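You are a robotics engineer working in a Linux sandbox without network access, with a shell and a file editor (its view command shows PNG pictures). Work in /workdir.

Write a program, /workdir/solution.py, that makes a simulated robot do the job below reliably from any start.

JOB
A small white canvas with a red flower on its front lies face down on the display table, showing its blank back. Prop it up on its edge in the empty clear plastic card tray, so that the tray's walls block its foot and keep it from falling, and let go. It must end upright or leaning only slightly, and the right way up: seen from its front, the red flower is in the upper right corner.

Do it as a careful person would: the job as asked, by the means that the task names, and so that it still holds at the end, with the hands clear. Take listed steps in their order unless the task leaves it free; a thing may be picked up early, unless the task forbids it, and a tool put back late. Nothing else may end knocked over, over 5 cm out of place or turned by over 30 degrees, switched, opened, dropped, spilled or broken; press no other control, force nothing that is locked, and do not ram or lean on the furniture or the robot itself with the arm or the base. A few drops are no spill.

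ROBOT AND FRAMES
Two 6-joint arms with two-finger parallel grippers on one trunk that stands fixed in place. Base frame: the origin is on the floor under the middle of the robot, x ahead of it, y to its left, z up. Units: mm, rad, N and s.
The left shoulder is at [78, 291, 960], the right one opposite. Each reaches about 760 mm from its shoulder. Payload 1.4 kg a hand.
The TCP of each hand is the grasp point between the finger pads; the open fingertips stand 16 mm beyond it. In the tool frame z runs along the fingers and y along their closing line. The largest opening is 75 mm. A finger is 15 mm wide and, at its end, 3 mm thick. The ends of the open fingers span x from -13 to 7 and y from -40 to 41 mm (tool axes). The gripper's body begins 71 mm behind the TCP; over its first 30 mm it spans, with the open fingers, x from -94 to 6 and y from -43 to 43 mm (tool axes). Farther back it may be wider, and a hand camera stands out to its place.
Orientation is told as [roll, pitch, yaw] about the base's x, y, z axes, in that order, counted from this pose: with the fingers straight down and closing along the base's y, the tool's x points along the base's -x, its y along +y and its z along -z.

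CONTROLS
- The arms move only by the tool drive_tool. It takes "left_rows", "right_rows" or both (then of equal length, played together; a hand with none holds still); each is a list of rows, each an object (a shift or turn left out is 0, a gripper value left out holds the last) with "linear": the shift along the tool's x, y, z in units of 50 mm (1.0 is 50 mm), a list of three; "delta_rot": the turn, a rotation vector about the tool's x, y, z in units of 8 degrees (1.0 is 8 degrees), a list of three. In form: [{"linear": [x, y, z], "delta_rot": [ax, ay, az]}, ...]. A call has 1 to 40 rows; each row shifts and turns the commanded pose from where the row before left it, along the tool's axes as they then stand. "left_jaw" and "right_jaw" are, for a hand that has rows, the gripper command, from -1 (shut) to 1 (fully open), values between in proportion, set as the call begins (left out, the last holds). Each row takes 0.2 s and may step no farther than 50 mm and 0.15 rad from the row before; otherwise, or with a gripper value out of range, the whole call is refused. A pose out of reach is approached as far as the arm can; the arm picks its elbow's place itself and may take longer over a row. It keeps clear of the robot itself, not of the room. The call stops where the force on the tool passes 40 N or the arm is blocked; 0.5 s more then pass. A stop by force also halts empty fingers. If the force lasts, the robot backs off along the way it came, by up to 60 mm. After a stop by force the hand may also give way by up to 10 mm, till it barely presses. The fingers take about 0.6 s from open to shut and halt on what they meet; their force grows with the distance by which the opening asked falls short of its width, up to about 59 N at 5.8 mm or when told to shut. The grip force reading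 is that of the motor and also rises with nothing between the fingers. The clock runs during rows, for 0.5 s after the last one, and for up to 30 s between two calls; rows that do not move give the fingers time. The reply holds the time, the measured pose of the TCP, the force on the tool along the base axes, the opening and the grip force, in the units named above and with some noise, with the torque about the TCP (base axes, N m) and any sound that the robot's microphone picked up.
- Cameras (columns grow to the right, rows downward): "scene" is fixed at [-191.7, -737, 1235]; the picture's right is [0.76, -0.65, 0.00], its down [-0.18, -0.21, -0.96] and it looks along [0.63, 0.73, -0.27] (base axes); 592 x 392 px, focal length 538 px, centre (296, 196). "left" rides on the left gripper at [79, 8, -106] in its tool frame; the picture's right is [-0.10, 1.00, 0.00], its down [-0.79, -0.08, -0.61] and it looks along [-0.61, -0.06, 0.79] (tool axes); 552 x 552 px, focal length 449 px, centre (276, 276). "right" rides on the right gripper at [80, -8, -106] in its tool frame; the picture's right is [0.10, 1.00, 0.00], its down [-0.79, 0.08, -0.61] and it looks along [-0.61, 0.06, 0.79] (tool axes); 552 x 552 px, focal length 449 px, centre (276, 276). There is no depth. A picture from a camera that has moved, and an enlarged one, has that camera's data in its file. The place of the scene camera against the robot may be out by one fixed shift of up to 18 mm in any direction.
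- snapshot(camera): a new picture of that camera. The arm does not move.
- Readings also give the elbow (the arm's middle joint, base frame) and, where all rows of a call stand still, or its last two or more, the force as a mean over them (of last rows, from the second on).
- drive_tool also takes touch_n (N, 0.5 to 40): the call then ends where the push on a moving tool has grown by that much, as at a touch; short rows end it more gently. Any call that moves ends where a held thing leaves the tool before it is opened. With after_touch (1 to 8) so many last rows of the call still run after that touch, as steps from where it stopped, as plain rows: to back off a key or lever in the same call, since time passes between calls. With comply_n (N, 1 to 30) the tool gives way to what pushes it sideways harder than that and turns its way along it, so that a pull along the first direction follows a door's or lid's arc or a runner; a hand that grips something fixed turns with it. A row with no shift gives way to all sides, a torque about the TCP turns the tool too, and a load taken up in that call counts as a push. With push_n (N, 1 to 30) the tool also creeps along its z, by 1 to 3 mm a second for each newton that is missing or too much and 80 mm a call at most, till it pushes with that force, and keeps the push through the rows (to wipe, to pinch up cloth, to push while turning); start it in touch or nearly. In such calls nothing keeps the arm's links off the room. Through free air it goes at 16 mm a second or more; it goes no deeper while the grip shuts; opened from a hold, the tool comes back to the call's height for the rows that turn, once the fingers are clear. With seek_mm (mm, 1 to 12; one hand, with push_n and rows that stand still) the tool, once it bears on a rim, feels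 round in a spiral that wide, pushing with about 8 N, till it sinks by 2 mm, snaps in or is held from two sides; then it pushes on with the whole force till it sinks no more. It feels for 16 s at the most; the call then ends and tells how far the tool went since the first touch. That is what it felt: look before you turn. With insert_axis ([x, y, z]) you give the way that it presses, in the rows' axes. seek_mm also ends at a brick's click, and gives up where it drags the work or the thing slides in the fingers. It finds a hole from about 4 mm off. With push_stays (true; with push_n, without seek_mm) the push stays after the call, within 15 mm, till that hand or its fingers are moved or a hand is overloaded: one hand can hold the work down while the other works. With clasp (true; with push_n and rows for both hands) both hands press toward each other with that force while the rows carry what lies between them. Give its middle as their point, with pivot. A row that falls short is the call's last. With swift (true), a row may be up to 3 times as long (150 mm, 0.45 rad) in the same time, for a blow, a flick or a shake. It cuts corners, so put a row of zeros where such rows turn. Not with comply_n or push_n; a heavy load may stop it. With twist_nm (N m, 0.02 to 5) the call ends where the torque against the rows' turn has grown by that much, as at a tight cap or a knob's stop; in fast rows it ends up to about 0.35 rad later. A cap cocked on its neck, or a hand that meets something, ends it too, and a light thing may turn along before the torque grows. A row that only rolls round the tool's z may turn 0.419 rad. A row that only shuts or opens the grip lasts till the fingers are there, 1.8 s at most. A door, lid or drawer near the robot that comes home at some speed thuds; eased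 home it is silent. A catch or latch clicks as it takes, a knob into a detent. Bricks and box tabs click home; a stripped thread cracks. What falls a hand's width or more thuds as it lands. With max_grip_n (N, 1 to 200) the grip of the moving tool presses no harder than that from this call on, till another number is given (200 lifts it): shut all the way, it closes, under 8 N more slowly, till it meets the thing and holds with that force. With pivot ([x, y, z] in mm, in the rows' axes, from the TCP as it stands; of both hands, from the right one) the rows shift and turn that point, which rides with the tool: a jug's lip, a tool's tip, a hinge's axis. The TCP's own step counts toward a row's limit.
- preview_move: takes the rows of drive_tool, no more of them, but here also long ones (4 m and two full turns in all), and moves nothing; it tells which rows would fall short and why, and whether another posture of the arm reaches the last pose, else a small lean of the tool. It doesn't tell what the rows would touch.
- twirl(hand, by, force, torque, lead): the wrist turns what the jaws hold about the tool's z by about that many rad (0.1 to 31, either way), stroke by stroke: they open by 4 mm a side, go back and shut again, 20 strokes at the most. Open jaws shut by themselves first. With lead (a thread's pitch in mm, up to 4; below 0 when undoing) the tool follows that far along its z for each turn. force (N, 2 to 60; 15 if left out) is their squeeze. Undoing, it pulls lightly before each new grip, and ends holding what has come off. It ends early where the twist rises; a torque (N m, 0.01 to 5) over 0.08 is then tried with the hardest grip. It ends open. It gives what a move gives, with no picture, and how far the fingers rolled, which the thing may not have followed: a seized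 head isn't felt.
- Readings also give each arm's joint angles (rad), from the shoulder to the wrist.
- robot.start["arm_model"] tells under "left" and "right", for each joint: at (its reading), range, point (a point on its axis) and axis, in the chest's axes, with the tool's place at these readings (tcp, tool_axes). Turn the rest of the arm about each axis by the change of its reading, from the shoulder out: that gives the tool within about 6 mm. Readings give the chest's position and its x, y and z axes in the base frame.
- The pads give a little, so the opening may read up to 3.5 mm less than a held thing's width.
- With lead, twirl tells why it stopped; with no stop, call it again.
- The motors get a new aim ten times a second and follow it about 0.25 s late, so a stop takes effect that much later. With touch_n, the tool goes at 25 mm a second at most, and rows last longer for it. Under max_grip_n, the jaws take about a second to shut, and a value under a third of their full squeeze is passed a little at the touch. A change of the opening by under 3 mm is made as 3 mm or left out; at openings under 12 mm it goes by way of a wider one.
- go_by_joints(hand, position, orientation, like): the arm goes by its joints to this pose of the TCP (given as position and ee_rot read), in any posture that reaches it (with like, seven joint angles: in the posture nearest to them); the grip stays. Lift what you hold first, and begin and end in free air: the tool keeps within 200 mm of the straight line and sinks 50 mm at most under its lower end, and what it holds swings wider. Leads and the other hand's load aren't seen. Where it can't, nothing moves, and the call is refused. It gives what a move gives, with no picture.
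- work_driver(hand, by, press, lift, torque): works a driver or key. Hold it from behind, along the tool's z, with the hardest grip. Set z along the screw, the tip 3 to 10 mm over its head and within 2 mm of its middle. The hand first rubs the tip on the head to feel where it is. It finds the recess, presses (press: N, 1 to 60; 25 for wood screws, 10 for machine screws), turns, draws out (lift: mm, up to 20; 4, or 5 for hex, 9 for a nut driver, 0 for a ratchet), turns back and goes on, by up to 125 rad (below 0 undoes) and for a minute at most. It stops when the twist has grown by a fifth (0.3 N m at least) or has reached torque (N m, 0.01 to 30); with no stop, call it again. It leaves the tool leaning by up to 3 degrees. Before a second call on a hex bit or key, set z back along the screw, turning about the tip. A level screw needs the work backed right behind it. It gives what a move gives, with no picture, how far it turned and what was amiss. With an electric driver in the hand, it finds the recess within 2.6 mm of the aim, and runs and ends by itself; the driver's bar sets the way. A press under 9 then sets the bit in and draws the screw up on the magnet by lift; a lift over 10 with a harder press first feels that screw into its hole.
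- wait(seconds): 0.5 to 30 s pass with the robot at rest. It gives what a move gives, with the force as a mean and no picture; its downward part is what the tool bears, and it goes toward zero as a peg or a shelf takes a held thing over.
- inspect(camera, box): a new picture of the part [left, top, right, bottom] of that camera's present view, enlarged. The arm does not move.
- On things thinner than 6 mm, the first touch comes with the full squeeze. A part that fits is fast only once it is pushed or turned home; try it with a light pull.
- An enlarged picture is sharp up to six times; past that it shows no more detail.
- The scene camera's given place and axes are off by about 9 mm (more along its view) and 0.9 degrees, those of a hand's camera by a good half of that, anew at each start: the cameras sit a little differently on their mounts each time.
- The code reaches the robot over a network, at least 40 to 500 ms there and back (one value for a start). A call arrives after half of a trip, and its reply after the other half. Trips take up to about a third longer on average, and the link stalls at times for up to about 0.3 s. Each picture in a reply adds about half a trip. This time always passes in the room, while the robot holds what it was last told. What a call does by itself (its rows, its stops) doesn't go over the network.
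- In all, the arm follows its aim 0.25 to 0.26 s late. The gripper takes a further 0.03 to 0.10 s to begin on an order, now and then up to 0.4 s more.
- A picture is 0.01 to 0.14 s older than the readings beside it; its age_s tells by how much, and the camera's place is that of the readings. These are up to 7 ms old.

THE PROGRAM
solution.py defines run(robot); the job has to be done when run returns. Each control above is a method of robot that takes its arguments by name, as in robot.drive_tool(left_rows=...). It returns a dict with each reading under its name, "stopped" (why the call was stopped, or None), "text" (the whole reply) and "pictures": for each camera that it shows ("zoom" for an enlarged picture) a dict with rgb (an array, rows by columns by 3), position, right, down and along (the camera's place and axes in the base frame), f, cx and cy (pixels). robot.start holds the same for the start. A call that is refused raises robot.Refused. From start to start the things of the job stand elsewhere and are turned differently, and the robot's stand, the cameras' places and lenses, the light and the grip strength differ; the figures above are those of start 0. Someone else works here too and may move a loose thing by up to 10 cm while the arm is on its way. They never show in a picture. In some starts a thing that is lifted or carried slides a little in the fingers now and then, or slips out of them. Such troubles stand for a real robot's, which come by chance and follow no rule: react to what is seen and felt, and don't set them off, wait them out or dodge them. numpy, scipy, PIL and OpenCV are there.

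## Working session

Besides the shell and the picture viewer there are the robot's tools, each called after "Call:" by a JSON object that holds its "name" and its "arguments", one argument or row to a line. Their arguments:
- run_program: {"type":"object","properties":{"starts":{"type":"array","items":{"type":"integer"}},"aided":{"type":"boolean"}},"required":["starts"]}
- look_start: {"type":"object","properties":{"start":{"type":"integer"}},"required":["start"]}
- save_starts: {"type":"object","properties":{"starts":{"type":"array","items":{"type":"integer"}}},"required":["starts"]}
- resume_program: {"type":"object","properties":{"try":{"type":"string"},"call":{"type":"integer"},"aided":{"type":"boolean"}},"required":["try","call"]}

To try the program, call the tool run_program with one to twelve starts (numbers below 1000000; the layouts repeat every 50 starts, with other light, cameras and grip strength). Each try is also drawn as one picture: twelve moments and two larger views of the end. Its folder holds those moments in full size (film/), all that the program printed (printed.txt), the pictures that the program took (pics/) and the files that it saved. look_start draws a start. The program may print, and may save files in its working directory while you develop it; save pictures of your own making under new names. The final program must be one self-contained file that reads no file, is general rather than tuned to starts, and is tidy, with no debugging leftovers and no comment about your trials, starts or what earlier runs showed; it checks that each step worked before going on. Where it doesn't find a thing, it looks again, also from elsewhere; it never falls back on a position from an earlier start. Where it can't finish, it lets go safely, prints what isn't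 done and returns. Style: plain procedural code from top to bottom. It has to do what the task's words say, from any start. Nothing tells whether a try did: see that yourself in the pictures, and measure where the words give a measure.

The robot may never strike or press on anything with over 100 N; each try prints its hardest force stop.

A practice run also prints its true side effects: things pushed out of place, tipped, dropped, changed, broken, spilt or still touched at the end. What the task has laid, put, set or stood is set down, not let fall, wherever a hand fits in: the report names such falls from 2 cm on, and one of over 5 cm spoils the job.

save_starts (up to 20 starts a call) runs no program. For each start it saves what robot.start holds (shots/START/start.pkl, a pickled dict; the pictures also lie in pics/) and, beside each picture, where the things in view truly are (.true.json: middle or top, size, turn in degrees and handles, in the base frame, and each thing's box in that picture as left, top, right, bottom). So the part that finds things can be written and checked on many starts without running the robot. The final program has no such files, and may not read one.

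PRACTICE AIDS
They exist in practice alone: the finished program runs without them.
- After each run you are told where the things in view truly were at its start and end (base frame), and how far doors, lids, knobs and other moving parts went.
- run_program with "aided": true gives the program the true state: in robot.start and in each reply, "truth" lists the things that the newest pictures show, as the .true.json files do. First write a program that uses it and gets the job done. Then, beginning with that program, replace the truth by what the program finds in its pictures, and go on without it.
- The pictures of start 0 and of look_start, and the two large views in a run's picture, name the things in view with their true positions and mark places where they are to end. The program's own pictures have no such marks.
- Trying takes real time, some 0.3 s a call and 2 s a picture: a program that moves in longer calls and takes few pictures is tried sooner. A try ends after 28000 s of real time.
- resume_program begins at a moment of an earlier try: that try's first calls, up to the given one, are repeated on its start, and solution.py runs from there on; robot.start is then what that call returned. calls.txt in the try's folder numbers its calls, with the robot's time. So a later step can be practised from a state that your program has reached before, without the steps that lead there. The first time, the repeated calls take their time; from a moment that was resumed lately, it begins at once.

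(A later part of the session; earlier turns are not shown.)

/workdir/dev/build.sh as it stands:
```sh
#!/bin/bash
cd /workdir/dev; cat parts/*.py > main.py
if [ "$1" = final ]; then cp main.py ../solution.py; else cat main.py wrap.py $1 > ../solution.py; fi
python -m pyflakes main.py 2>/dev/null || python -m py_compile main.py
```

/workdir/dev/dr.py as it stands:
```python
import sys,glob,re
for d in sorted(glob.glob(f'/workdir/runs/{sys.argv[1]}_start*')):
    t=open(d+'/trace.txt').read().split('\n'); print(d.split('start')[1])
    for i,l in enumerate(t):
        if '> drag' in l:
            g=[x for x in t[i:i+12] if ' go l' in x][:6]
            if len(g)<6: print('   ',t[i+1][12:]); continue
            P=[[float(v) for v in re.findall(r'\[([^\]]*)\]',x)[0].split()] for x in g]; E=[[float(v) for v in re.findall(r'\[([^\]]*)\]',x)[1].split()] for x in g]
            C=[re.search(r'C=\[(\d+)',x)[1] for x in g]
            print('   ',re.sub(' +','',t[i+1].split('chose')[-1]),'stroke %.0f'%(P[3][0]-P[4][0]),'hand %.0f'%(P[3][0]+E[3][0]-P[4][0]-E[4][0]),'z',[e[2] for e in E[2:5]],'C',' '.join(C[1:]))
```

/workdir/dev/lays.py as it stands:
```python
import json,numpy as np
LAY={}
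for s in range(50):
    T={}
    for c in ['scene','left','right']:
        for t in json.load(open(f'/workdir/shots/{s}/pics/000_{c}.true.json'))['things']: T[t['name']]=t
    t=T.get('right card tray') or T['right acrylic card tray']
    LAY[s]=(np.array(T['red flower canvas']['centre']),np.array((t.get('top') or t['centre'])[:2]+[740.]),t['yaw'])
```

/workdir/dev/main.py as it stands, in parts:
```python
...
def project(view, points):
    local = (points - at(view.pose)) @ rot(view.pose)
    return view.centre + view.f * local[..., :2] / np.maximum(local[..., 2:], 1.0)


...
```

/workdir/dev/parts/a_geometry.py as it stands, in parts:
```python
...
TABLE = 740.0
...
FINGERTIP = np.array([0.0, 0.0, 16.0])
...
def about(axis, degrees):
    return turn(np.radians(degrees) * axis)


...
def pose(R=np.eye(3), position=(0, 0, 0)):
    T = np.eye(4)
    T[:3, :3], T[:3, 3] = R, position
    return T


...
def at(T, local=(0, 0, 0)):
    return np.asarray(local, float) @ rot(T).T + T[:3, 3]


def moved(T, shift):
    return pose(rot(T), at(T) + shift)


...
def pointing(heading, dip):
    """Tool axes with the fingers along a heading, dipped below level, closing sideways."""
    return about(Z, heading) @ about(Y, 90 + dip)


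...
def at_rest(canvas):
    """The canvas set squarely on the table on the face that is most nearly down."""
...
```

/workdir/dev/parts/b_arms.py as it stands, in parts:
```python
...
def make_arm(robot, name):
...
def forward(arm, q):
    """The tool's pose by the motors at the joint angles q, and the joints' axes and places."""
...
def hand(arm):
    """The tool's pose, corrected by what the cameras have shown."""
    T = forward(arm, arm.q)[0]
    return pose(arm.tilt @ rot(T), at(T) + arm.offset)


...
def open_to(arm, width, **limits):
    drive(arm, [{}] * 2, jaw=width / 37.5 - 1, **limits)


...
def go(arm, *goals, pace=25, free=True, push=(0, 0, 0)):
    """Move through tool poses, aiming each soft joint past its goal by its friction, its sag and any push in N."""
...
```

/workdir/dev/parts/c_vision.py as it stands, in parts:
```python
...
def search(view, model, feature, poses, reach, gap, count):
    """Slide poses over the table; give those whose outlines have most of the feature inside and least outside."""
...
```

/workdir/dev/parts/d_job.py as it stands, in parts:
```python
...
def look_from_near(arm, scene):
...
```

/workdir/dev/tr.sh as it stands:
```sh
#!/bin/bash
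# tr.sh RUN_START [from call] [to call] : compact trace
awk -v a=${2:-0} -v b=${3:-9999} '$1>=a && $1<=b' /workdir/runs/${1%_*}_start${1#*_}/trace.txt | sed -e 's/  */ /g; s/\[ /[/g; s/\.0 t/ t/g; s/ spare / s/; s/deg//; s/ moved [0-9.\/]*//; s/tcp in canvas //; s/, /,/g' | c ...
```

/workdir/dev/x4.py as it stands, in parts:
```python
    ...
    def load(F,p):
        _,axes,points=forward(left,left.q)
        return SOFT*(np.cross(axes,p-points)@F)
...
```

```bash
cd /workdir/dev; ./tr.sh 030_65 0 70 | head -110; python dr.py 033
```

```text
 0 0.0 > do_job
 0 0.0 > survey
 1 2.2 go l [380. 350. 1000.] err [0.3 -1. 1.6] 0.3 s28 w75.0 C=[593,31,752] y180 t90
 2 4.5 go r [469.9 -119.2 1006.5] err [1.2 0.8 -1.1] 0.2 s9 w75.0 C=[593,31,752] y180 t90
 3 4.5 FIT C [581.9 22.1 753.0 hx1.8 upy- t1.2] score 1.98 | C=[593,31,752] y180 t90 T=[612,-94,785] y166 t0
 3 4.5 level [586.9 21.3 752.5 hx1.8 upy- t0.0] tilt [-0.2 -1.1 -0. ] offset [0. 0. -2.3]
 3 4.5 EDGE [543.9 22.6 740.0 hx1.5 upz+ t0.0] inset 43.0
 3 4.5 > find_tray
 3 4.5 FIT T [607.5 -104.8 743.7 hx167.8 upz+ t0.5] score 0.88 | C=[593,31,752] y180 t90 T=[612,-94,785] y166 t0
 4 4.5 FIT T [606.4 -105.2 742.8 hx167.2 upz+ t0.7] score 1.14 | C=[593,31,752] y180 t90 T=[612,-94,785] y166 t0
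 4 4.5 flower None
 5 11.3 go r [380. -350. 1000.] err [0.3 -0.4 -0. ] 0.3 s28 w75.0 C=[593,31,752] y180 t90
 5 11.3 > draw_over_edge
 5 11.3 > look_from_near
 6 16.0 go l [476.6 32.9 845.2] err [0.7 -0.9 -0.5] 0.3 s27 w75.0 C=[593,31,752] y180 t90
 7 16.0 FIT C [608.8 45.5 736.9 hx-178.3 upy- t4.0] score 1.98 | C=[593,31,752] y180 t90 T=[612,-94,785] y166 t0
 7 16.0 FIT C [608.7 45.5 736.9 hx1.7 upy- t4.0] score 1.92 | C=[593,31,752] y180 t90 T=[612,-94,785] y166 t0
 7 16.0 level [615.7 43.4 752.5 hx1.6 upy- t0.0] tilt [-1.2 -3.8 0. ] offset [0. 0. 6.8]
 8 19.1 go l [505.5 54.9 845.2] err [-0.6 1.9 -0.7] 0.3 s23 w75.0 C=[593,31,752] y180 t90
 9 19.1 FIT C [616.0 43.4 751.9 hx1.6 upy- t0.3] score 2.00 | C=[593,31,752] y180 t90 T=[612,-94,785] y166 t0
 9 19.1 FIT C [616.0 43.4 751.9 hx1.6 upy- t0.3] score 2.00 | C=[593,31,752] y180 t90 T=[612,-94,785] y166 t0
 9 19.1 level [616.3 43.8 752.5 hx1.6 upy- t0.0] tilt [-1. -4.1 -0. ] offset [0. 0. 7.]
 9 19.1 EDGE [573.4 42.7 740.0 hx1.5 upz+ t0.0] inset 43.0
 9 19.1 > pull
 9 19.1 chose (35,0)
 10 26.3 jaw l 0 -> 0.2 C=[593,31,752] y180 t90
 11 28.6 go l [634.4 56.3 826.9] err [0.2 -0.3 -0.2] 0.4 s16 w0.2 C=[593,31,752] y180 t90
 12 30.2 go l [684.4 57.6 801.9] err [0.9 0.1 2.4] 0.2 s5 w0.2 C=[593,31,752] y180 t90
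 13 32.1 go l [684.4 57.6 766.9] err [-1.1 0.8 -0.4] 0.1 s5 w0.2 C=[593,31,752] y180 t90
 14 34.8 go l [651.5 56.7 766.9] err [0.7 0.8 -1.6] 0.3 s14 w0.2 C=[588,30,752] y-179 t90
 15 37.7 go l [651.5 56.7 826.9] err [-0.6 1. -4. ] 0.3 s13 w0.2 C=[588,30,752] y-179 t90
 16 39.3 jaw l 75 -> 75.0 C=[588,30,752] y-179 t90
 16 39.3 > look_from_near
 17 42.0 go l [483.1 54.7 845.2] err [-0.1 0.1 -0.2] 0.2 s26 w75.0 C=[588,30,752] y-179 t90
 18 42.0 FIT C [612.4 42.2 753.4 hx2.1 upy- t0.2] score 2.00 | C=[588,30,752] y-179 t90 T=[612,-94,785] y166 t0
 18 42.0 FIT C [612.4 42.2 753.4 hx2.1 upy- t0.1] score 1.99 | C=[588,30,752] y-179 t90 T=[612,-94,785] y166 t0
 18 42.0 level [612.2 42.3 752.5 hx2.1 upy- t0.0] tilt [-0.9 -3.9 -0. ] offset [0. 0. 6.4]
 18 42.0 EDGE [572.9 41.3 740.0 hx1.5 upz+ t0.0] inset 39.3
 18 42.0 > pull
 18 42.0 chose (35,0)
 19 49.1 jaw l 0 -> 0.0 C=[588,30,752] y-179 t90
 20 51.8 go l [630.2 54.8 826.9] err [0.3 0.5 0.4] 0.1 s17 w0.0 C=[588,30,752] y-179 t90
 21 53.5 go l [680.2 56.1 801.9] err [2.5 -0.7 6.2] 0.4 s7 w0.0 C=[588,30,752] y-179 t90
 22 54.7 go l [680.2 56.1 801.9] err [-1.6 1.1 -4.1] 0.3 s7 w0.0 C=[588,30,752] y-179 t90
 23 56.0 go l [680.2 56.1 801.9] err [-0.6 0.6 -2.3] 0.4 s7 w0.0 C=[588,30,752] y-179 t90
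 24 57.9 go l [680.2 56.1 766.9] err [-1.6 0.9 -3.2] 0.5 s7 w0.0 C=[588,30,752] y-179 t90
 25 60.5 go l [645.9 55.2 766.9] err [1. 0.1 -0.3] 0.2 s15 w0.0 C=[585,30,752] y-179 t90
 26 63.4 go l [645.9 55.2 826.9] err [-0.9 0.5 -2.2] 0.2 s14 w0.0 C=[584,30,752] y-179 t90
 27 64.9 jaw l 75 -> 75.0 C=[584,30,752] y-179 t90
 27 64.9 > look_from_near
 28 67.5 go l [482.6 53.3 845.2] err [-0.5 0.1 0. ] 0.2 s26 w75.0 C=[584,30,752] y-179 t90
 29 67.5 FIT C [607.8 42.7 751.7 hx2.9 upy- t0.1] score 2.00 | C=[584,30,752] y-179 t90 T=[612,-94,785] y166 t0
 29 67.5 FIT C [607.8 42.7 751.8 hx2.9 upy- t0.2] score 1.99 | C=[584,30,752] y-179 t90 T=[612,-94,785] y166 t0
 29 67.5 level [607.9 42.5 752.5 hx2.9 upy- t0.0] tilt [-1. -4. -0.] offset [0. 0. 7.]
 29 67.5 EDGE [572.4 41.6 740.0 hx1.5 upz+ t0.0] inset 35.5
 29 67.5 > pull
 29 67.5 chose (35,0)
 30 74.7 jaw l 0 -> 0.4 C=[584,30,752] y-179 t90
 31 77.4 go l [625.8 55. 826.9] err [-1.3 0.8 -0.3] 0.4 s18 w0.4 C=[584,30,752] y-179 t90
 32 79.1 go l [675.8 56.3 801.9] err [3.2 -2. 9.2] 1.0 s8 w0.4 C=[584,30,752] y-179 t90
 33 80.3 go l [675.8 56.3 801.9] err [-0.4 1.5 -1.6] 0.4 s8 w0.4 C=[584,30,752] y-179 t90
 34 82.2 go l [675.8 56.3 766.9] err [-1.8 -1.4 -1.6] 0.3 s8 w0.4 C=[584,30,752] y-179 t90
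 35 84.5 go l [645.3 55.5 766.9] err [1.3 0.2 -2. ] 0.2 s15 w0.4 C=[581,30,752] y-178 t90
 36 87.3 go l [645.3 55.5 826.9] err [-1.5 0.4 -5.5] 0.7 s14 w0.4 C=[581,30,752] y-178 t90
 37 89.0 jaw l 75 -> 75.0 C=[581,30,752] y-178 t90
 37 89.0 > look_from_near
 38 91.7 go l [482.1 53.6 845.2] err [0.7 0.6 -1.8] 0.4 s26 w75.0 C=[581,30,752] y-178 t90
 39 91.7 FIT C [604.9 43.2 751.8 hx-176.3 upy- t0.1] score 2.00 | C=[581,30,752] y-178 t90 T=[612,-94,785] y166 t0
 39 91.7 FIT C [604.8 43.2 751.8 hx3.7 upy- t0.1] score 1.99 | C=[581,30,752] y-178 t90 T=[612,-94,785] y166 t0
 39 91.7 level [604.9 43.1 752.5 hx3.7 upy- t0.0] tilt [-1.1 -4. -0. ] offset [-0. 0. 7.7]
 39 91.7 EDGE [572.9 42.2 740.0 hx1.5 upz+ t0.0] inset 32.1
 39 91.7 > pull
 39 91.7 chose (35,0)
 40 98.7 jaw l 0 -> 0.2 C=[581,30,752] y-178 t90
 41 101.3 go l [622.7 55.5 826.9] err [-1.8 0.3 -0.3] 0.5 s18 w0.2 C=[581,30,752] y-178 t90
 42 103.0 go l [672.6 56.9 801.9] err [1.4 -1.2 6.4] 0.4 s9 w0.2 C=[581,30,752] y-178 t90
 43 104.3 go l [672.6 56.9 801.9] err [-0.1 0.7 -1.4] 0.2 s9 w0.2 C=[581,30,752] y-178 t90
 44 106.2 go l [672.6 56.9 766.9] err [1.4 -0.9 4.3] 0.5 s9 w0.2 C=[581,30,754] y-178 t90
 45 108.4 go l [645.6 56.2 766.9] err [0.6 0.1 -2. ] 0.2 s15 w0.2 C=[580,30,752] y-178 t90
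 46 111.3 go l [645.6 56.2 826.9] err [-1. -0. -5.2] 0.5 s14 w0.2 C=[580,30,752] y-178 t90
 47 112.8 jaw l 75 -> 74.5 C=[580,30,752] y-178 t90
 47 112.8 > look_from_near
 48 115.4 go l [482.6 54.3 845.2] err [0.4 0.6 -1.1] 0.3 s26 w74.5 C=[580,30,752] y-178 t90
 49 115.4 FIT C [603.4 42.6 752.5 hx-176.3 upy- t0.1] score 2.00 | C=[580,30,752] y-178 t90 T=[612,-94,785] y166 t0
 49 115.4 FIT C [603.4 42.6 752.5 hx3.7 upy- t0.0] score 2.00 | C=[580,30,752] y-178 t90 T=[612,-94,785] y166 t0
 49 115.4 level [603.5 42.7 752.5 hx3.7 upy- t0.0] tilt [-1. -4. -0.] offset [-0. 0. 7.6]
 49 115.4 EDGE [572.4 41.9 740.0 hx1.5 upz+ t0.0] inset 31.1
 49 115.4 > pull
 49 115.4 chose (35,0)
 50 122.4 jaw l 0 -> 0.0 C=[580,30,752] y-178 t90
 51 125.1 go l [621.2 55.1 826.9] err [-0.6 -1. 1.2] 0.3 s19 w0.0 C=[580,30,752] y-178 t90
 52 126.8 go l [671.2 56.4 801.9] err [2.6 -0.9 7.1] 0.7 s9 w0.0 C=[580,30,752] y-178 t90
 53 128.0 go l [671.2 56.4 801.9] err [0.3 0.2 0.9] 0.4 s9 w0.0 C=[580,30,752] y-178 t90
 54 129.9 go l [671.2 56.4 766.9] err [0. 0.3 0.1] 0.2 s9 w0.0 C=[581,30,752] y-178 t90
 55 132.2 go l [645.1 55.8 766.9] err [0.4 0. -2.8] 0.3 s15 w0.0 C=[579,30,752] y-178 t90
 56 135.1 go l [645.1 55.8 826.9] err [-0.7 0.8 -5.5] 0.3 s14 w0.0 C=[579,30,752] y-178 t90
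 57 136.5 jaw l 75 -> 75.0 C=[579,30,752] y-178 t90
 57 136.5 > look_from_near
 58 139.2 go l [482.1 53.9 845.2] err [0.1 0.6 -0.7] 0.4 s26 w75.0 C=[579,30,752] y-178 t90
 59 139.2 FIT C [602.3 42.6 752.7 hx4.0 upy- t0.1] score 2.00 | C=[579,30,752] y-178 t90 T=[612,-94,785] y166 t0
 59 139.2 FIT C [602.3 42.6 752.8 hx4.0 upy- t0.1] score 1.99 | C=[579,30,752] y-178 t90 T=[612,-94,785] y166 t0
 59 139.2 level [602.3 42.8 752.5 hx4.0 upy- t0.0] tilt [-0.9 -4. -0. ] offset [-0. 0. 7.5]
 59 139.2 EDGE [572.4 42.0 740.0 hx1.5 upz+ t0.0] inset 29.9
 59 139.2 > pull
 59 139.2 chose (35,0)
 60 146.2 jaw l 0 -> 0.6 C=[579,30,752] y-178 t90
 61 148.9 go l [620. 55.2 826.9] err [0.8 -0.8 1.9] 0.2 s19 w0.6 C=[579,30,752] y-178 t90
 62 150.6 go l [670. 56.5 801.9] err [1.5 -0.6 4.2] 0.6 s10 w0.6 C=[579,30,752] y-178 t90
 63 151.8 go l [670. 56.5 801.9] err [0.3 -0.1 0.6] 0.2 s10 w0.6 C=[579,30,752] y-178 t90
 64 153.7 go l [670. 56.5 766.9] err [-1.6 -1.4 0.3] 0.4 s10 w0.6 C=[579,30,752] y-178 t90
17
    ((20,0),60,-20) stroke 31 hand 26 z [10.3, 7.8, 8.9] C 621 622 622 617 617
    ((20,0),60,-20) stroke 55 hand 49 z [9.8, 7.1, 8.4] C 617 617 617 605 605
    ((20,0),60,-20) stroke 44 hand 44 z [2.1, -9.7, -8.5] C 605 605 605 594 594
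    ((20,0),60,-20) stroke 32 hand 29 z [8.6, 7.1, 7.7] C 594 594 594 587 587
    ((20,0),60,-20) stroke 26 hand 23 z [7.7, 5.6, 6.0] C 587 587 587 583 583
    ((20,0),60,-20) stroke 21 hand 19 z [8.7, 6.7, 6.5] C 583 583 583 580 579
    ((20,0),60,-20) stroke 19 hand 14 z [8.0, 5.7, 7.1] C 579 580 580 578 578
    ((20,0),60,-20) stroke 16 hand 13 z [8.8, 6.7, 7.8] C 578 578 578 576 576
33
    ((20,0),56,-20) stroke 31 hand 28 z [12.0, 11.4, 11.3] C 642 643 644 640 640
    ((20,0),56,-20) stroke 28 hand 26 z [11.5, 8.7, 10.4] C 640 640 641 637 637
    ((20,0),56,-20) stroke 26 hand 20 z [11.7, 8.8, 10.9] C 637 638 638 634 633
    ((20,0),60,-20) stroke 22 hand 19 z [10.2, 7.8, 9.2] C 633 634 634 632 630
    ((20,0),60,-20) stroke 19 hand 15 z [10.1, 9.0, 9.5] C 630 630 630 630 630
    ((20,0),60,-20) stroke 18 hand 15 z [9.9, 8.5, 9.0] C 630 630 630 628 628
    ((20,0),60,-20) stroke 17 hand 14 z [10.0, 7.9, 9.5] C 628 629 630 629 629
    ((20,0),60,-20) stroke 17 hand 14 z [9.6, 8.4, 8.5] C 629 630 630 629 629
65
    ((20,0),60,-12) stroke 31 hand 27 z [3.1, 2.4, 2.3] C 593 593 593 579 579
    ((20,0),60,-12) stroke 18 hand 14 z [4.0, 1.7, 2.2] C 579 579 579 571 571
68
    ((20,0),60,-12) stroke 31 hand 29 z [7.4, 5.6, 6.4] C 593 593 593 588 588
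    ((20,0),60,-12) stroke 27 hand 23 z [5.4, 3.9, 5.5] C 588 588 588 582 582
    ((20,0),60,-12) stroke 21 hand 18 z [6.0, 5.2, 5.4] C 582 582 582 580 580
    ((20,0),60,-12) stroke 18 hand 15 z [7.0, 5.6, 6.7] C 580 580 580 578 578
    ((20,0),60,-12) stroke 17 hand 13 z [6.8, 4.5, 6.1] C 578 579 579 576 576
    ((20,0),60,-12) stroke 15 hand 12 z [6.7, 5.3, 4.6] C 576 577 577 575 575
    ((20,0),60,-12) stroke 14 hand 14 z [6.2, 5.3, 5.1] C 575 575 575 573 573
79
    ((20,0),60,-12) stroke 31 hand 27 z [9.7, 7.3, 8.4] C 643 645 645 634 634
    ((20,0),60,-12) stroke 22 hand 18 z [7.6, 5.6, 6.7] C 634 635 635 631 631
    ((20,0),60,-12) stroke 19 hand 14 z [8.4, 6.5, 7.4] C 631 631 631 629 628
    ((20,0),60,-12) stroke 17 hand 10 z [8.6, 6.3, 6.6] C 628 629 629 628 628
    ((20,0),60,-12) stroke 16 hand 14 z [7.5, 6.7, 6.7] C 628 628 628 627 627
    ((20,0),60,-12) stroke 15 hand 10 z [7.8, 5.8, 6.4] C 627 627 627 624 624
86
    ((20,0),60,-20) stroke 31 hand 30 z [2.0, 1.1, 0.6] C 592 592 592 586 586
    ((20,0),60,-20) stroke 25 hand 23 z [0.8, -0.9, 0.4] C 586 586 586 580 580
    ((20,0),60,-20) stroke 19 hand 17 z [0.0, -0.6, 0.1] C 580 580 580 576 576
    ((20,0),60,-20) stroke 15 hand 13 z [0.7, -1.2, 0.6] C 576 576 576 573 572
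```

```bash
cd /workdir/dev; cat > x6.py <<'EOF'

def _run(robot):
    left = make_arm(robot, 'left')
    scene=SimpleNamespace(canvas=at_rest(pose(about(X,-90),[643,31,752])),edge=pose(position=[600,0,TABLE]))
    look_from_near(left,scene)
    shift=at(scene.canvas)-_TR['C']['centre']
    open_to(left,0,max_grip_n=10)
    def here(): return np.array(_TR['C']['centre'])+shift
    for roll,dip,head,k,px,pace in TESTS:
        try:
            if _TR['C']['centre'][0]<668:
                R=pointing(-10,35); T=pose(R,here()+[-70,0,2]-R@FINGERTIP)
                go(left,moved(T,60*Z),T); go(left,moved(T,(16+685-_TR['C']['centre'][0])*X),pace=6,free=False); go(left,moved(hand(left),60*Z-20*X))
            R=pointing(head,dip)@about(Z,roll); c=_TR['C']['centre']
            top=here()+[px,0,12.5]
            T=pose(R,top-R@[0,0,16])
            go(left,moved(T,50*Z-20*X),moved(T,15*Z))
            go(left,moved(T,-5*Z),pace=8,free=False)
            go(left,moved(T,-5*Z),pace=8,free=False,push=-k*Z)
            h0=at(hand(left),[0,0,16]); c1=_TR['C']['centre']
            go(left,moved(T,-5*Z-30*X),pace=pace,free=False,push=-k*Z-0.8*k*X)
            h1=at(hand(left),[0,0,16]); c2=_TR['C']['centre']
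            go(left,moved(T,35*Z-30*X),free=False)
            c3=_TR['C']['centre']
            print((roll,dip,head,k,px,pace),'z %.0f %.0f'%(h0[2]-top[2],h1[2]-top[2]),'hand %.0f'%(h0[0]-h1[0]),'canvas',c1[0]-c[0],c2[0]-c1[0],c3[0]-c2[0],'yaw',_TR['C']['yaw'])
        except Setback as e: print(roll,dip,e)
TESTS=[(-102,50,-12,4,-32,5),(-102,50,-12,4,0,5),(-102,56,-12,4,-32,5),(-102,56,-12,4,-32,1.5),(-90,50,-12,4,-32,5),(-90,46,-12,4,-32,5),(-102,46,-12,4,-32,5),(-102,38,-12,4,-32,5),
(0,35,-12,4,-32,5),(0,45,-12,4,-32,5),(0,55,-12,4,-32,5),(-45,45,-12,4,-32,5),(-102,50,-12,2,-32,5),(-102,50,-12,6,-32,5),(-102,50,-25,4,-32,5),(-102,50,0,4,-32,5)]
EOF
./build.sh x6.py
```

```text
(no output)
```

Call:
{"name": "run_program", "arguments": {
  "starts": [33],
  "aided": true
}}

```text
start 33: the program ran to its end; ended at 175 s after 78 calls; force stops 0; side effects: none; picture: runs/034_start33/film.png
truly, at the start (base frame, mm): red flower canvas middle [642.0, -19.0, 752.0], turned -180.0 degrees; right card tray top [751.0, -110.0, 742.0], turned 1.0 degrees; contact card bundle middle [661.0, -289.0, 773.0], turned -104.0 degrees
truly, at the end (base frame, mm): red flower canvas middle [668.0, -20.0, 752.0], turned -177.0 degrees; right card tray top [751.0, -111.0, 742.0], turned 1.0 degrees; right acrylic card tray middle [751.0, -111.0, 785.0], turned 1.0 degrees; wire easel middle [759.0, 151.0, 834.0], turned -95.0 degrees; workshop flyer pad middle [743.0, 152.0, 887.0], turned -95.0 degrees; clipboard middle [746.0, 152.0, 889.0], turned -95.0 degrees; contact card bundle middle [661.0, -289.0, 773.0], turned -104.0 degrees; business card stand middle [661.0, -289.0, 760.0], turned -104.0 degrees; picture sign middle [714.0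, -302.0, 826.0], turned -104.0 degrees; clipboard clip middle [788.0, 149.0, 1015.0], turned to -1.1 degrees (shut -3.0, open 25.0); ribbed blue vase middle [900.0, -156.0, 863.0], turned -90.0 degrees; wire flower middle [680.0, 319.0, 762.0], turned -90.0 degrees; slim clear vase middle [1010.0, -9.0, 797.0], turned -90.0 degrees; black pen middle [852.0, -325.0, 745.0], turned -72.0 degrees; yellow daisy sprig middle [998.0, 5.0, 897.0], turned -89.0 degrees; white dahlia bouquet middle [888.0, -136.0, 988.0], turned -90.0 degrees
truly, parts that move: clipboard clip turns from -3 (shut) to 25 (open) degrees: -1.1 at the start, -1.1 to -1.1 on the way, -1.1 at the end
(-102, 50, -12, 4, -32, 5) z 6 7 hand 28 canvas 1.0 -2.0 0.0 yaw 180.0
(-102, 50, -12, 4, 0, 5) z 7 9 hand 28 canvas 3.0 -3.0 0.0 yaw 180.0
(-102, 56, -12, 4, -32, 5) z 6 6 hand 26 canvas 2.0 -5.0 0.0 yaw -179.0
(-102, 56, -12, 4, -32, 1.5) z 5 6 hand 26 canvas 1.0 -2.0 -1.0 yaw -178.0
(-90, 50, -12, 4, -32, 5) z 5 7 hand 26 canvas 1.0 -6.0 0.0 yaw -177.0
(-90, 46, -12, 4, -32, 5) z 7 7 hand 31 canvas 2.0 -1.0 0.0 yaw -177.0
(-102, 46, -12, 4, -32, 5) z 7 8 hand 30 canvas 2.0 0.0 0.0 yaw -177.0
(-102, 38, -12, 4, -32, 5) z 9 10 hand 29 canvas 2.0 -4.0 0.0 yaw -177.0
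(0, 35, -12, 4, -32, 5) z 8 8 hand 32 canvas 0.0 0.0 0.0 yaw -177.0
(0, 45, -12, 4, -32, 5) z 5 -19 hand 49 canvas 0.0 0.0 0.0 yaw -177.0
0 55 a pose is out of reach of the left arm
(-45, 45, -12, 4, -32, 5) z 7 2 hand 36 canvas 1.0 0.0 0.0 yaw -177.0
(-102, 50, -12, 2, -32, 5) z 7 9 hand 26 canvas 2.0 -5.0 0.0 yaw -177.0
(-102, 50, -12, 6, -32, 5) z 6 5 hand 28 canvas 3.0 -9.0 -1.0 yaw -177.0
(-102, 50, -25, 4, -32, 5) z 6 8 hand 26 canvas 2.0 -7.0 -1.0 yaw -177.0
-102 50 a pose is out of reach of the left arm
```

```bash
cd /workdir; cat runs/032_start*/printed.txt; ls runs | tail -20; cat runs/031_start*/printed.txt | head -30; cat dev/x3.py
```

```text
-90 35 4 h0 [ 4.  -4.5  6.3] h1 [-25.2  -5.9   8. ] F [4.9, -1.2, 1.3] [725.0, 38.0] [728.0, 37.0] [705.0, 36.0] [704.0, 36.0] -169.0
-90 42 4 h0 [ 5.6 -1.8  5.2] h1 [-24.   -6.2   6.6] F [4.6, -0.9, 1.9] [704.0, 36.0] [706.0, 36.0] [704.0, 36.0] [704.0, 36.0] -169.0
-90 50 4 h0 [ 3.8 -2.9  3.7] h1 [-24.4  -6.2   5.7] F [5.6, -1.8, 1.9] [704.0, 36.0] [706.0, 35.0] [685.0, 33.0] [685.0, 33.0] -171.0
-105 50 4 h0 [ 4.1 -4.1  5.5] h1 [-23.7  -6.8   8. ] F [6.8, -1.4, 1.5] [726.0, 39.0] [729.0, 39.0] [707.0, 37.0] [707.0, 37.0] -169.0
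-90 42 2 h0 [ 5.  -3.8  7.1] h1 [-25.1  -5.3   7.8] F [4.6, -2.2, -0.1] [707.0, 37.0] [708.0, 36.0] [705.0, 36.0] [705.0, 36.0] -169.0
-90 50 2.5 h0 [ 3.4 -3.1  4.3] h1 [-22.5  -4.2   6.8] F [5.3, -1.5, 0.4] [705.0, 36.0] [708.0, 35.0] [693.0, 34.0] [693.0, 34.0] -170.0
90 45 4 h0 [ 4.6 -4.4  5.5] h1 [-25.6  -9.2   7. ] F [4.6, -2.1, 1.5] [725.0, 40.0] [726.0, 39.0] [723.0, 39.0] [723.0, 39.0] -168.0
-60 45 4 h0 [ 6.5 -2.6  7.2] h1 [-42.5  -1.7 -16.1] F [0.7, 0.3, 1.6] [723.0, 39.0] [724.0, 39.0] [724.0, 39.0] [724.0, 39.0] -168.0
030_start63
030_start64
030_start65
030_start68
030_start69
030_start70
030_start72
030_start73
030_start74
030_start77
030_start79
031_start79
032_start4
033_start17
033_start33
033_start65
033_start68
033_start79
033_start86
034_start33
-90 40 4 h0 [-0.7 -1.3 -4.3] h1 [-10.8  -3.2 -21.4] F [1.0, 1.8, 3.8] [643.0, 31.0, 752.0] [702.0, 23.0, 752.0] -174.0 None chest axes: [[1.0, 0.0, 0.0], [0.0, 1.0, 0.0], [0.0, 0.0, 1.0]]
-90 48 4 h0 [-90.3  10.8 -48.4] h1 [-91.7  10.5 -47.5] F [-6.5, 2.5, 9.5] [702.0, 23.0, 752.0] [702.0, 23.0, 752.0] -174.0 None chest axes: [[1.0, 0.0, 0.0005], [0.0, 1.0, -0.0001], [-0.0005, 0.0001, 1.0]]
-105 52 4 h0 [41.8  4.  35.3] h1 [20.  -0.4  5.8] F [6.3, -2.2, -1.2] [702.0, 23.0, 752.0] [701.0, 23.0, 752.0] -174.0 None chest axes: [[1.0, 0.0, 0.0], [0.0, 1.0, 0.0], [0.0, 0.0, 1.0]]
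-90 55 4 h0 [-0.7 -0.9  2.5] h1 [-2.4 -5.5  2.5] F [7.3, -3.1, 1.8] [700.0, 24.0, 752.0] [713.0, 18.0, 752.0] -174.0 None chest axes: [[1.0, 0.0, 0.0], [0.0, 1.0, 0.0], [0.0, 0.0, 1.0]]
-90 60 a pose is out of reach of the left arm
-90 45 8 h0 [-4.9 -1.8  1.2] h1 [-6.  -5.5  8.3] F [0.6, -0.4, 0.4] [700.0, 22.0, 752.0] [717.0, 14.0, 752.0] -174.0 stopped in row 14 (left hand): the arm was blocked (hand on something outside); the commanded pose is now the measured one stopped in row 14 (left hand): the arm was blocked (hand on something outside); the commanded pose i

SOFT=np.array([10,10,10,54,54,54])/1e6
def _run(robot):
    left, right = make_arm(robot, 'left'), make_arm(robot, 'right')
    scene=SimpleNamespace(canvas=at_rest(pose(about(X,-90),[643,31,752])),edge=pose(position=[600,0,TABLE]))
    look_from_near(left,scene)
    open_to(left,0,max_grip_n=10)
    for dip,k,off in ((60,4,-20),(55,4,-10),(50,5,-5),(45,5,0),(70,4,-20)):
        R=pointing(-20,dip); c=_TR['C']['centre']
        top=at(scene.canvas)+[c[0]-643+off,c[1]-31,12.5]
        T=pose(R,top-R@FINGERTIP)
        try:
            go(left,moved(T,25*Z),moved(T,10*Z))
            keep=left.sag.copy()
            go(left,T,pace=8,free=False)
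            _,axes,points=forward(left,left.q)
            left.sag=keep-k*SOFT*np.cross(axes,top-points)[:,2]
            left.aim0=left.aim.copy(); drive(left,rows_to(left,left.aim+left.sag-keep,10)+[{}])
            r=robot.wait(seconds=0.5); print(dip,k,'force',r['left_wrist_force'],at(hand(left),FINGERTIP)-top,_TR['C']['centre'],(left.sag-keep)*1000)
            go(left,moved(hand(left),-30*X),pace=5,free=False); r=robot.wait(seconds=0.5); print('   ',r['left_wrist_force'],at(hand(left),FINGERTIP)-top,_TR['C']['centre'],_TR['C']['yaw'])
            drive(left,rows_to(left,left.aim-left.sag+keep,10)+[{}]); left.sag=keep
            go(left,moved(hand(left),25*Z),free=False)
        except Setback as e: print(e)
        if _TR['C']['centre'][0]<618:
            R=pointing(0,35); c=_TR['C']['centre']; T=pose(R,at(scene.canvas)+[c[0]-643-65,c[1]-31,2]-R@FINGERTIP)
            go(left,moved(T,50*Z),T); go(left,moved(T,50*X),pace=6,free=False); go(left,moved(T,50*Z))
```

View /workdir/runs/034_start33/film.png

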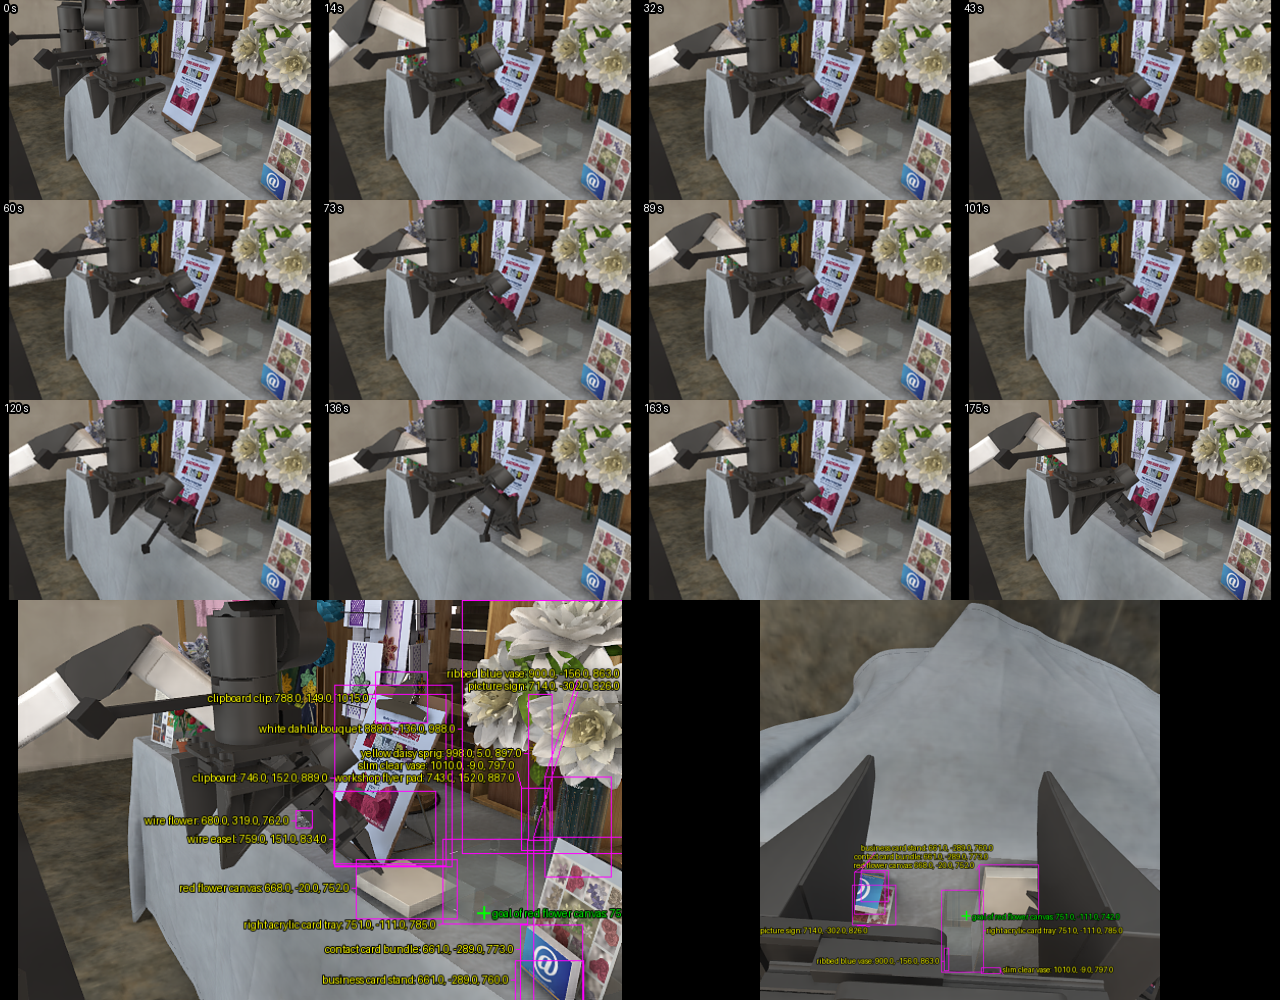

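```bash
cd /workdir/dev; python - <<'EOF'
import pickle,cv2,numpy as np,glob
from main import *
ims=[]
for r in ('034_start33','032_start4','033_start65','030_start63'):
    L=pickle.load(open(f'/workdir/runs/{r}/log.pkl','rb'))
    e=[e for e in L if e[0]=='fit' and e[2]=='C'][-1 if r[:3] in('034','032') else 2]
    v=e[3]; c=project(v,at(e[4][0])).astype(int)
    im=v.rgb[max(0,c[1]-90):c[1]+90,max(0,c[0]-140):c[0]+140]
    ims.append(cv2.resize(np.ascontiguousarray(im[::-1,::-1]),(700,450),interpolation=cv2.INTER_CUBIC))
cv2.imwrite('/tmp/a.png',np.vstack([np.hstack(ims[:2]),np.hstack(ims[2:])])[...,::-1])
EOF
```

```text
(no output)
```

View /tmp/a.png

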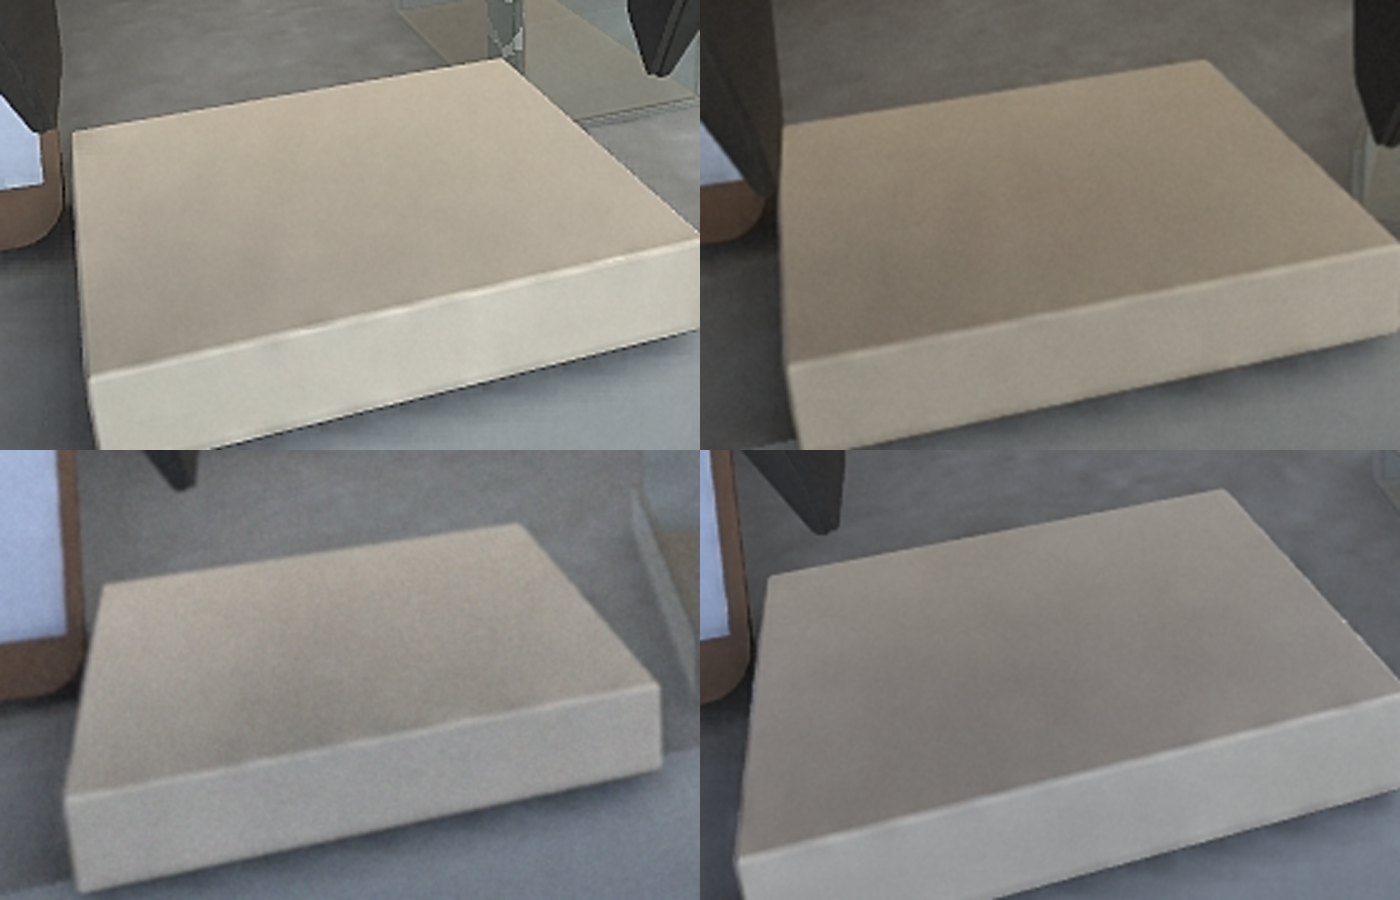

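```bash
cd /workdir/dev; cat > x6.py <<'EOF'

def _run(robot):
    left = make_arm(robot, 'left')
    scene=SimpleNamespace(canvas=at_rest(pose(about(X,-90),[643,31,752])),edge=pose(position=[600,0,TABLE]))
    look_from_near(left,scene)
    shift=at(scene.canvas)-_TR['C']['centre']
    open_to(left,0,max_grip_n=10)
    def here(): return np.array(_TR['C']['centre'])+shift
    for roll,dip,head,k,t,pace in TESTS:
        try:
            if _TR['C']['centre'][0]<660:
                R=pointing(-10,35); T=pose(R,here()+[-70,0,2]-R@FINGERTIP)
                go(left,moved(T,60*Z),T); go(left,moved(T,(16+685-_TR['C']['centre'][0])*X),pace=6,free=False); go(left,moved(hand(left),60*Z-20*X))
            R=pointing(head,dip)@about(Z,roll); c=_TR['C']['centre']
            top=here()+[-10,0,12.5]
            T=pose(R,top-R@[0,0,16])
            go(left,moved(T,50*Z-20*X),moved(T,15*Z))
            go(left,moved(T,-5*Z),pace=8,free=False)
            r0=robot.wait(seconds=0.5)
            go(left,moved(T,-5*Z),pace=8,free=False,push=-k*Z-0.4*t*X)
            r1=robot.wait(seconds=0.5)
            h0=at(hand(left),[0,0,16]); c1=_TR['C']['centre']
            go(left,moved(T,-5*Z-35*X),pace=pace,free=False,push=-k*Z-t*X)
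            r2=robot.wait(seconds=0.5)
            h1=at(hand(left),[0,0,16]); c2=_TR['C']['centre']; lag=at(forward(left,left.aim)[0])-at(forward(left,left.q)[0])
            go(left,moved(T,35*Z-35*X),free=False)
            c3=_TR['C']['centre']
            print((roll,dip,head,k,t,pace),'z %.0f %.0f'%(h0[2]-top[2],h1[2]-top[2]),'hand %.0f'%(h0[0]-h1[0]),'canvas',c1[0]-c[0],c2[0]-c1[0],c3[0]-c2[0],'F',*[r['left_wrist_force'][::2] for r in (r0,r1,r2)],lag.round())
        except Setback as e: print(roll,dip,k,t,str(e)[:70]); go(left,moved(hand(left),40*Z),free=False)
TESTS=[(-95,50,-15,4,3,5),(-95,50,-15,6,3,5),(-95,50,-15,6,5,5),(-95,50,-15,8,4,5),(-95,50,-15,8,6.5,5),(-95,50,-15,10,8,5),(-95,50,-15,12,10,5),(-95,40,-15,8,6.5,5),(-95,50,-15,8,6.5,15),(-95,50,-15,8,6.5,2)]
EOF
./build.sh x6.py
```

```text
(no output)
```

Call:
{"name": "run_program", "arguments": {
  "starts": [33,4],
  "aided": true
}}

```text
start 33: the program ran to its end; ended at 145 s after 76 calls; force stops 0; side effects: none; picture: runs/035_start33/film.png
truly, at the start (base frame, mm): red flower canvas middle [642.0, -19.0, 752.0], turned -180.0 degrees; right card tray top [751.0, -110.0, 742.0], turned 1.0 degrees; contact card bundle middle [661.0, -289.0, 773.0], turned -104.0 degrees
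truly, at the end (base frame, mm): red flower canvas middle [666.0, -24.0, 752.0], turned -179.0 degrees; right card tray top [752.0, -114.0, 742.0], turned 2.0 degrees; right acrylic card tray middle [752.0, -114.0, 785.0], turned 2.0 degrees; wire easel middle [759.0, 151.0, 834.0], turned -95.0 degrees; workshop flyer pad middle [743.0, 152.0, 887.0], turned -95.0 degrees; clipboard middle [746.0, 152.0, 889.0], turned -95.0 degrees; contact card bundle middle [661.0, -289.0, 773.0], turned -104.0 degrees; business card stand middle [661.0, -289.0, 760.0], turned -104.0 degrees; picture sign middle [714.0, -302.0, 826.0], turned -104.0 degrees; ribbed blue vase middle [900.0, -156.0, 863.0], turned -90.0 degrees; clipboard clip middle [788.0, 149.0, 1015.0], turned to -1.1 degrees (shut -3.0, open 25.0); wire flower middle [680.0, 319.0, 762.0], turned -90.0 degrees; white dahlia bouquet middle [888.0, -136.0, 988.0], turned -90.0 degrees; slim clear vase middle [1010.0, -9.0, 797.0], turned -90.0 degrees; black pen middle [852.0, -325.0, 745.0], turned -72.0 degrees; yellow daisy sprig middle [998.0, 5.0, 897.0], turned -89.0 degrees
truly, parts that move: clipboard clip turns from -3 (shut) to 25 (open) degrees: -1.1 at the start, -1.1 to -1.1 on the way, -1.1 at the end
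(-95, 50, -15, 4, 3, 5) z 6 7 hand 30 canvas 0.0 -4.0 -1.0 F [-8.3, 2.2] [-4.8, 6.7] [7.0, 1.9] [-35.   6. -45.]
(-95, 50, -15, 6, 3, 5) z 4 7 hand 27 canvas 1.0 -4.0 0.0 F [-3.0, 2.3] [-2.8, 8.5] [6.5, 3.8] [-44.  11. -60.]
(-95, 50, -15, 6, 5, 5) z 5 7 hand 31 canvas 1.0 -3.0 0.0 F [-0.5, 3.6] [2.4, 8.3] [6.5, 4.1] [-49.  12. -65.]
(-95, 50, -15, 8, 4, 5) z 4 4 hand 29 canvas 1.0 -2.0 0.0 F [-1.6, 3.8] [3.2, 9.3] [6.3, 5.1] [-55.  17. -72.]
-95 50 8 6.5 stopped in row 13 (left hand): the arm was blocked (hand on something 
-95 50 10 8 stopped in row 7 (left hand): the arm was blocked (hand on something o
-95 50 12 10 stopped in row 9 (left hand): the arm was blocked (hand on something o
-95 40 8 6.5 stopped in row 8 (left hand): the arm was blocked (hand on something o
-95 50 8 6.5 stopped in row 5 (left hand): the arm was blocked (hand on something o
-95 50 8 6.5 stopped in row 25 (left hand): the arm was blocked (hand on something

start 4: the program ran to its end; ended at 164 s after 79 calls; force stops 0; side effects: none; picture: runs/035_start4/film.png
truly, at the start (base frame, mm): red flower canvas middle [643.0, 31.0, 752.0], turned 180.0 degrees; right card tray top [666.0, -102.0, 742.0], turned 145.0 degrees; right acrylic card tray middle [666.0, -102.0, 785.0], turned 145.0 degrees; contact card bundle middle [661.0, -239.0, 773.0], turned -104.0 degrees; black loop flower middle [664.0, -363.0, 836.0], turned -89.0 degrees; business card stand middle [661.0, -239.0, 760.0], turned -104.0 degrees; picture sign middle [714.0, -252.0, 826.0], turned -104.0 degrees
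truly, at the end (base frame, mm): red flower canvas middle [665.0, 30.0, 752.0], turned -170.0 degrees; right card tray top [666.0, -102.0, 742.0], turned 145.0 degrees; right acrylic card tray middle [666.0, -102.0, 785.0], turned 145.0 degrees; wire easel middle [759.0, 201.0, 834.0], turned -95.0 degrees; workshop flyer pad middle [743.0, 203.0, 887.0], turned -95.0 degrees; clipboard middle [746.0, 202.0, 889.0], turned -95.0 degrees; contact card bundle middle [661.0, -239.0, 773.0], turned -104.0 degrees; business card stand middle [661.0, -239.0, 760.0], turned -104.0 degrees; picture sign middle [714.0, -252.0, 826.0], turned -104.0 degrees; ribbed blue vase middle [900.0, -106.0, 863.0], turned -90.0 degrees; slim clear vase middle [1010.0, 41.0, 797.0], turned -90.0 degrees; yellow daisy sprig middle [998.0, 55.0, 897.0], turned -89.0 degrees; white dahlia bouquet middle [888.0, -86.0, 988.0], turned -90.0 degrees; black loop flower middle [664.0, -363.0, 836.0], turned -89.0 degrees; gold-necked bottle middle [826.0, -386.0, 869.0], turned -90.0 degrees
(-95, 50, -15, 4, 3, 5) z 5 7 hand 31 canvas 1.0 -16.0 -1.0 F [-8.5, 1.9] [-3.6, 5.9] [6.2, 2.4] [-32.   4. -44.]
(-95, 50, -15, 6, 3, 5) z 4 5 hand 29 canvas 3.0 -20.0 0.0 F [2.2, 2.6] [-0.4, 7.2] [4.9, 3.2] [-43.   9. -56.]
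(-95, 50, -15, 6, 5, 5) z 3 3 hand 32 canvas 0.0 -22.0 0.0 F [-7.0, 2.8] [-4.8, 8.6] [3.6, 4.1] [-48.   9. -60.]
-95 50 8 4 stopped in row 13 (left hand): the arm was blocked (hand on something 
-95 50 8 6.5 stopped in row 13 (left hand): the arm was blocked (hand on something 
-95 50 10 8 stopped in row 7 (left hand): the arm was blocked (hand on something o
-95 50 12 10 stopped in row 9 (left hand): the arm was blocked (hand on something o
-95 40 8 6.5 stopped in row 6 (left hand): the arm was blocked (hand on something o
-95 50 8 6.5 stopped in row 5 (left hand): the arm was blocked (hand on something o
-95 50 8 6.5 stopped in row 25 (left hand): the arm was blocked (hand on something
```

```bash
cd /workdir/dev; python - <<'EOF'
import glob,re,numpy as np
from lays import LAY
seen=set(); n=set()
for d in sorted(glob.glob('/workdir/runs/0*_start*/trace.txt')):
    r,s=re.search(r'(\d+)_start(\d+)',d).groups()
    if int(r) in (31,32,34,35): continue
    n.add(s)
    prev=None; prevT=None
    for l in open(d):
        m=re.search(r'C=\[(\S+), (\S+), (\S+?)\] y(\S+)',l)
        if m:
            c=np.array([float(m[i]) for i in (1,2,3)])
            if prev is not None and abs(c[2]-752)<2 and abs(prev[2]-752)<2 and np.linalg.norm(c-prev)>24 and (c[0]-prev[0]>-5 or abs(c[1]-prev[1])>15):
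                print(r,s,'call',l.split()[0],'canvas',prev[:2],'->',c[:2],m[4],'d',(c-prev)[:2],'lay',LAY[int(s)%50][1][:2],LAY[int(s)%50][2])
            prev=c
        m=re.search(r'T=\[(\S+), (\S+), (\S+?)\] y(\S+)',l)
        if m:
            c=np.array([float(m[i]) for i in (1,2)])
            if prevT is not None and np.linalg.norm(c-prevT)>24: print(r,s,'call',l.split()[0],'TRAY',prevT,'->',c,m[4])
            prevT=c
print(len(n),sorted(map(int,n)))
EOF
```

```text
020 2 call 69 TRAY [656. -46.] -> [655. -72.] 177.0
022 17 call 9 canvas [592. -19.] -> [667. -37.] -180.0 d [ 75. -18.] lay [ 622. -149.] -19.0
030 68 call 9 canvas [593.  81.] -> [617.  64.] 176.0 d [ 24. -17.] lay [638. -52.] -4.0
030 79 call 9 canvas [643.  31.] -> [722.  23.] -179.0 d [79. -8.] lay [ 654. -106.] 170.0
033 17 call 10 canvas [592. -19.] -> [621. -31.] -178.0 d [ 29. -12.] lay [ 622. -149.] -19.0
36 [0, 1, 2, 3, 4, 5, 6, 7, 8, 9, 10, 16, 17, 21, 25, 26, 28, 32, 33, 34, 35, 36, 37, 62, 63, 64, 65, 68, 69, 70, 72, 73, 74, 77, 79, 86]
```

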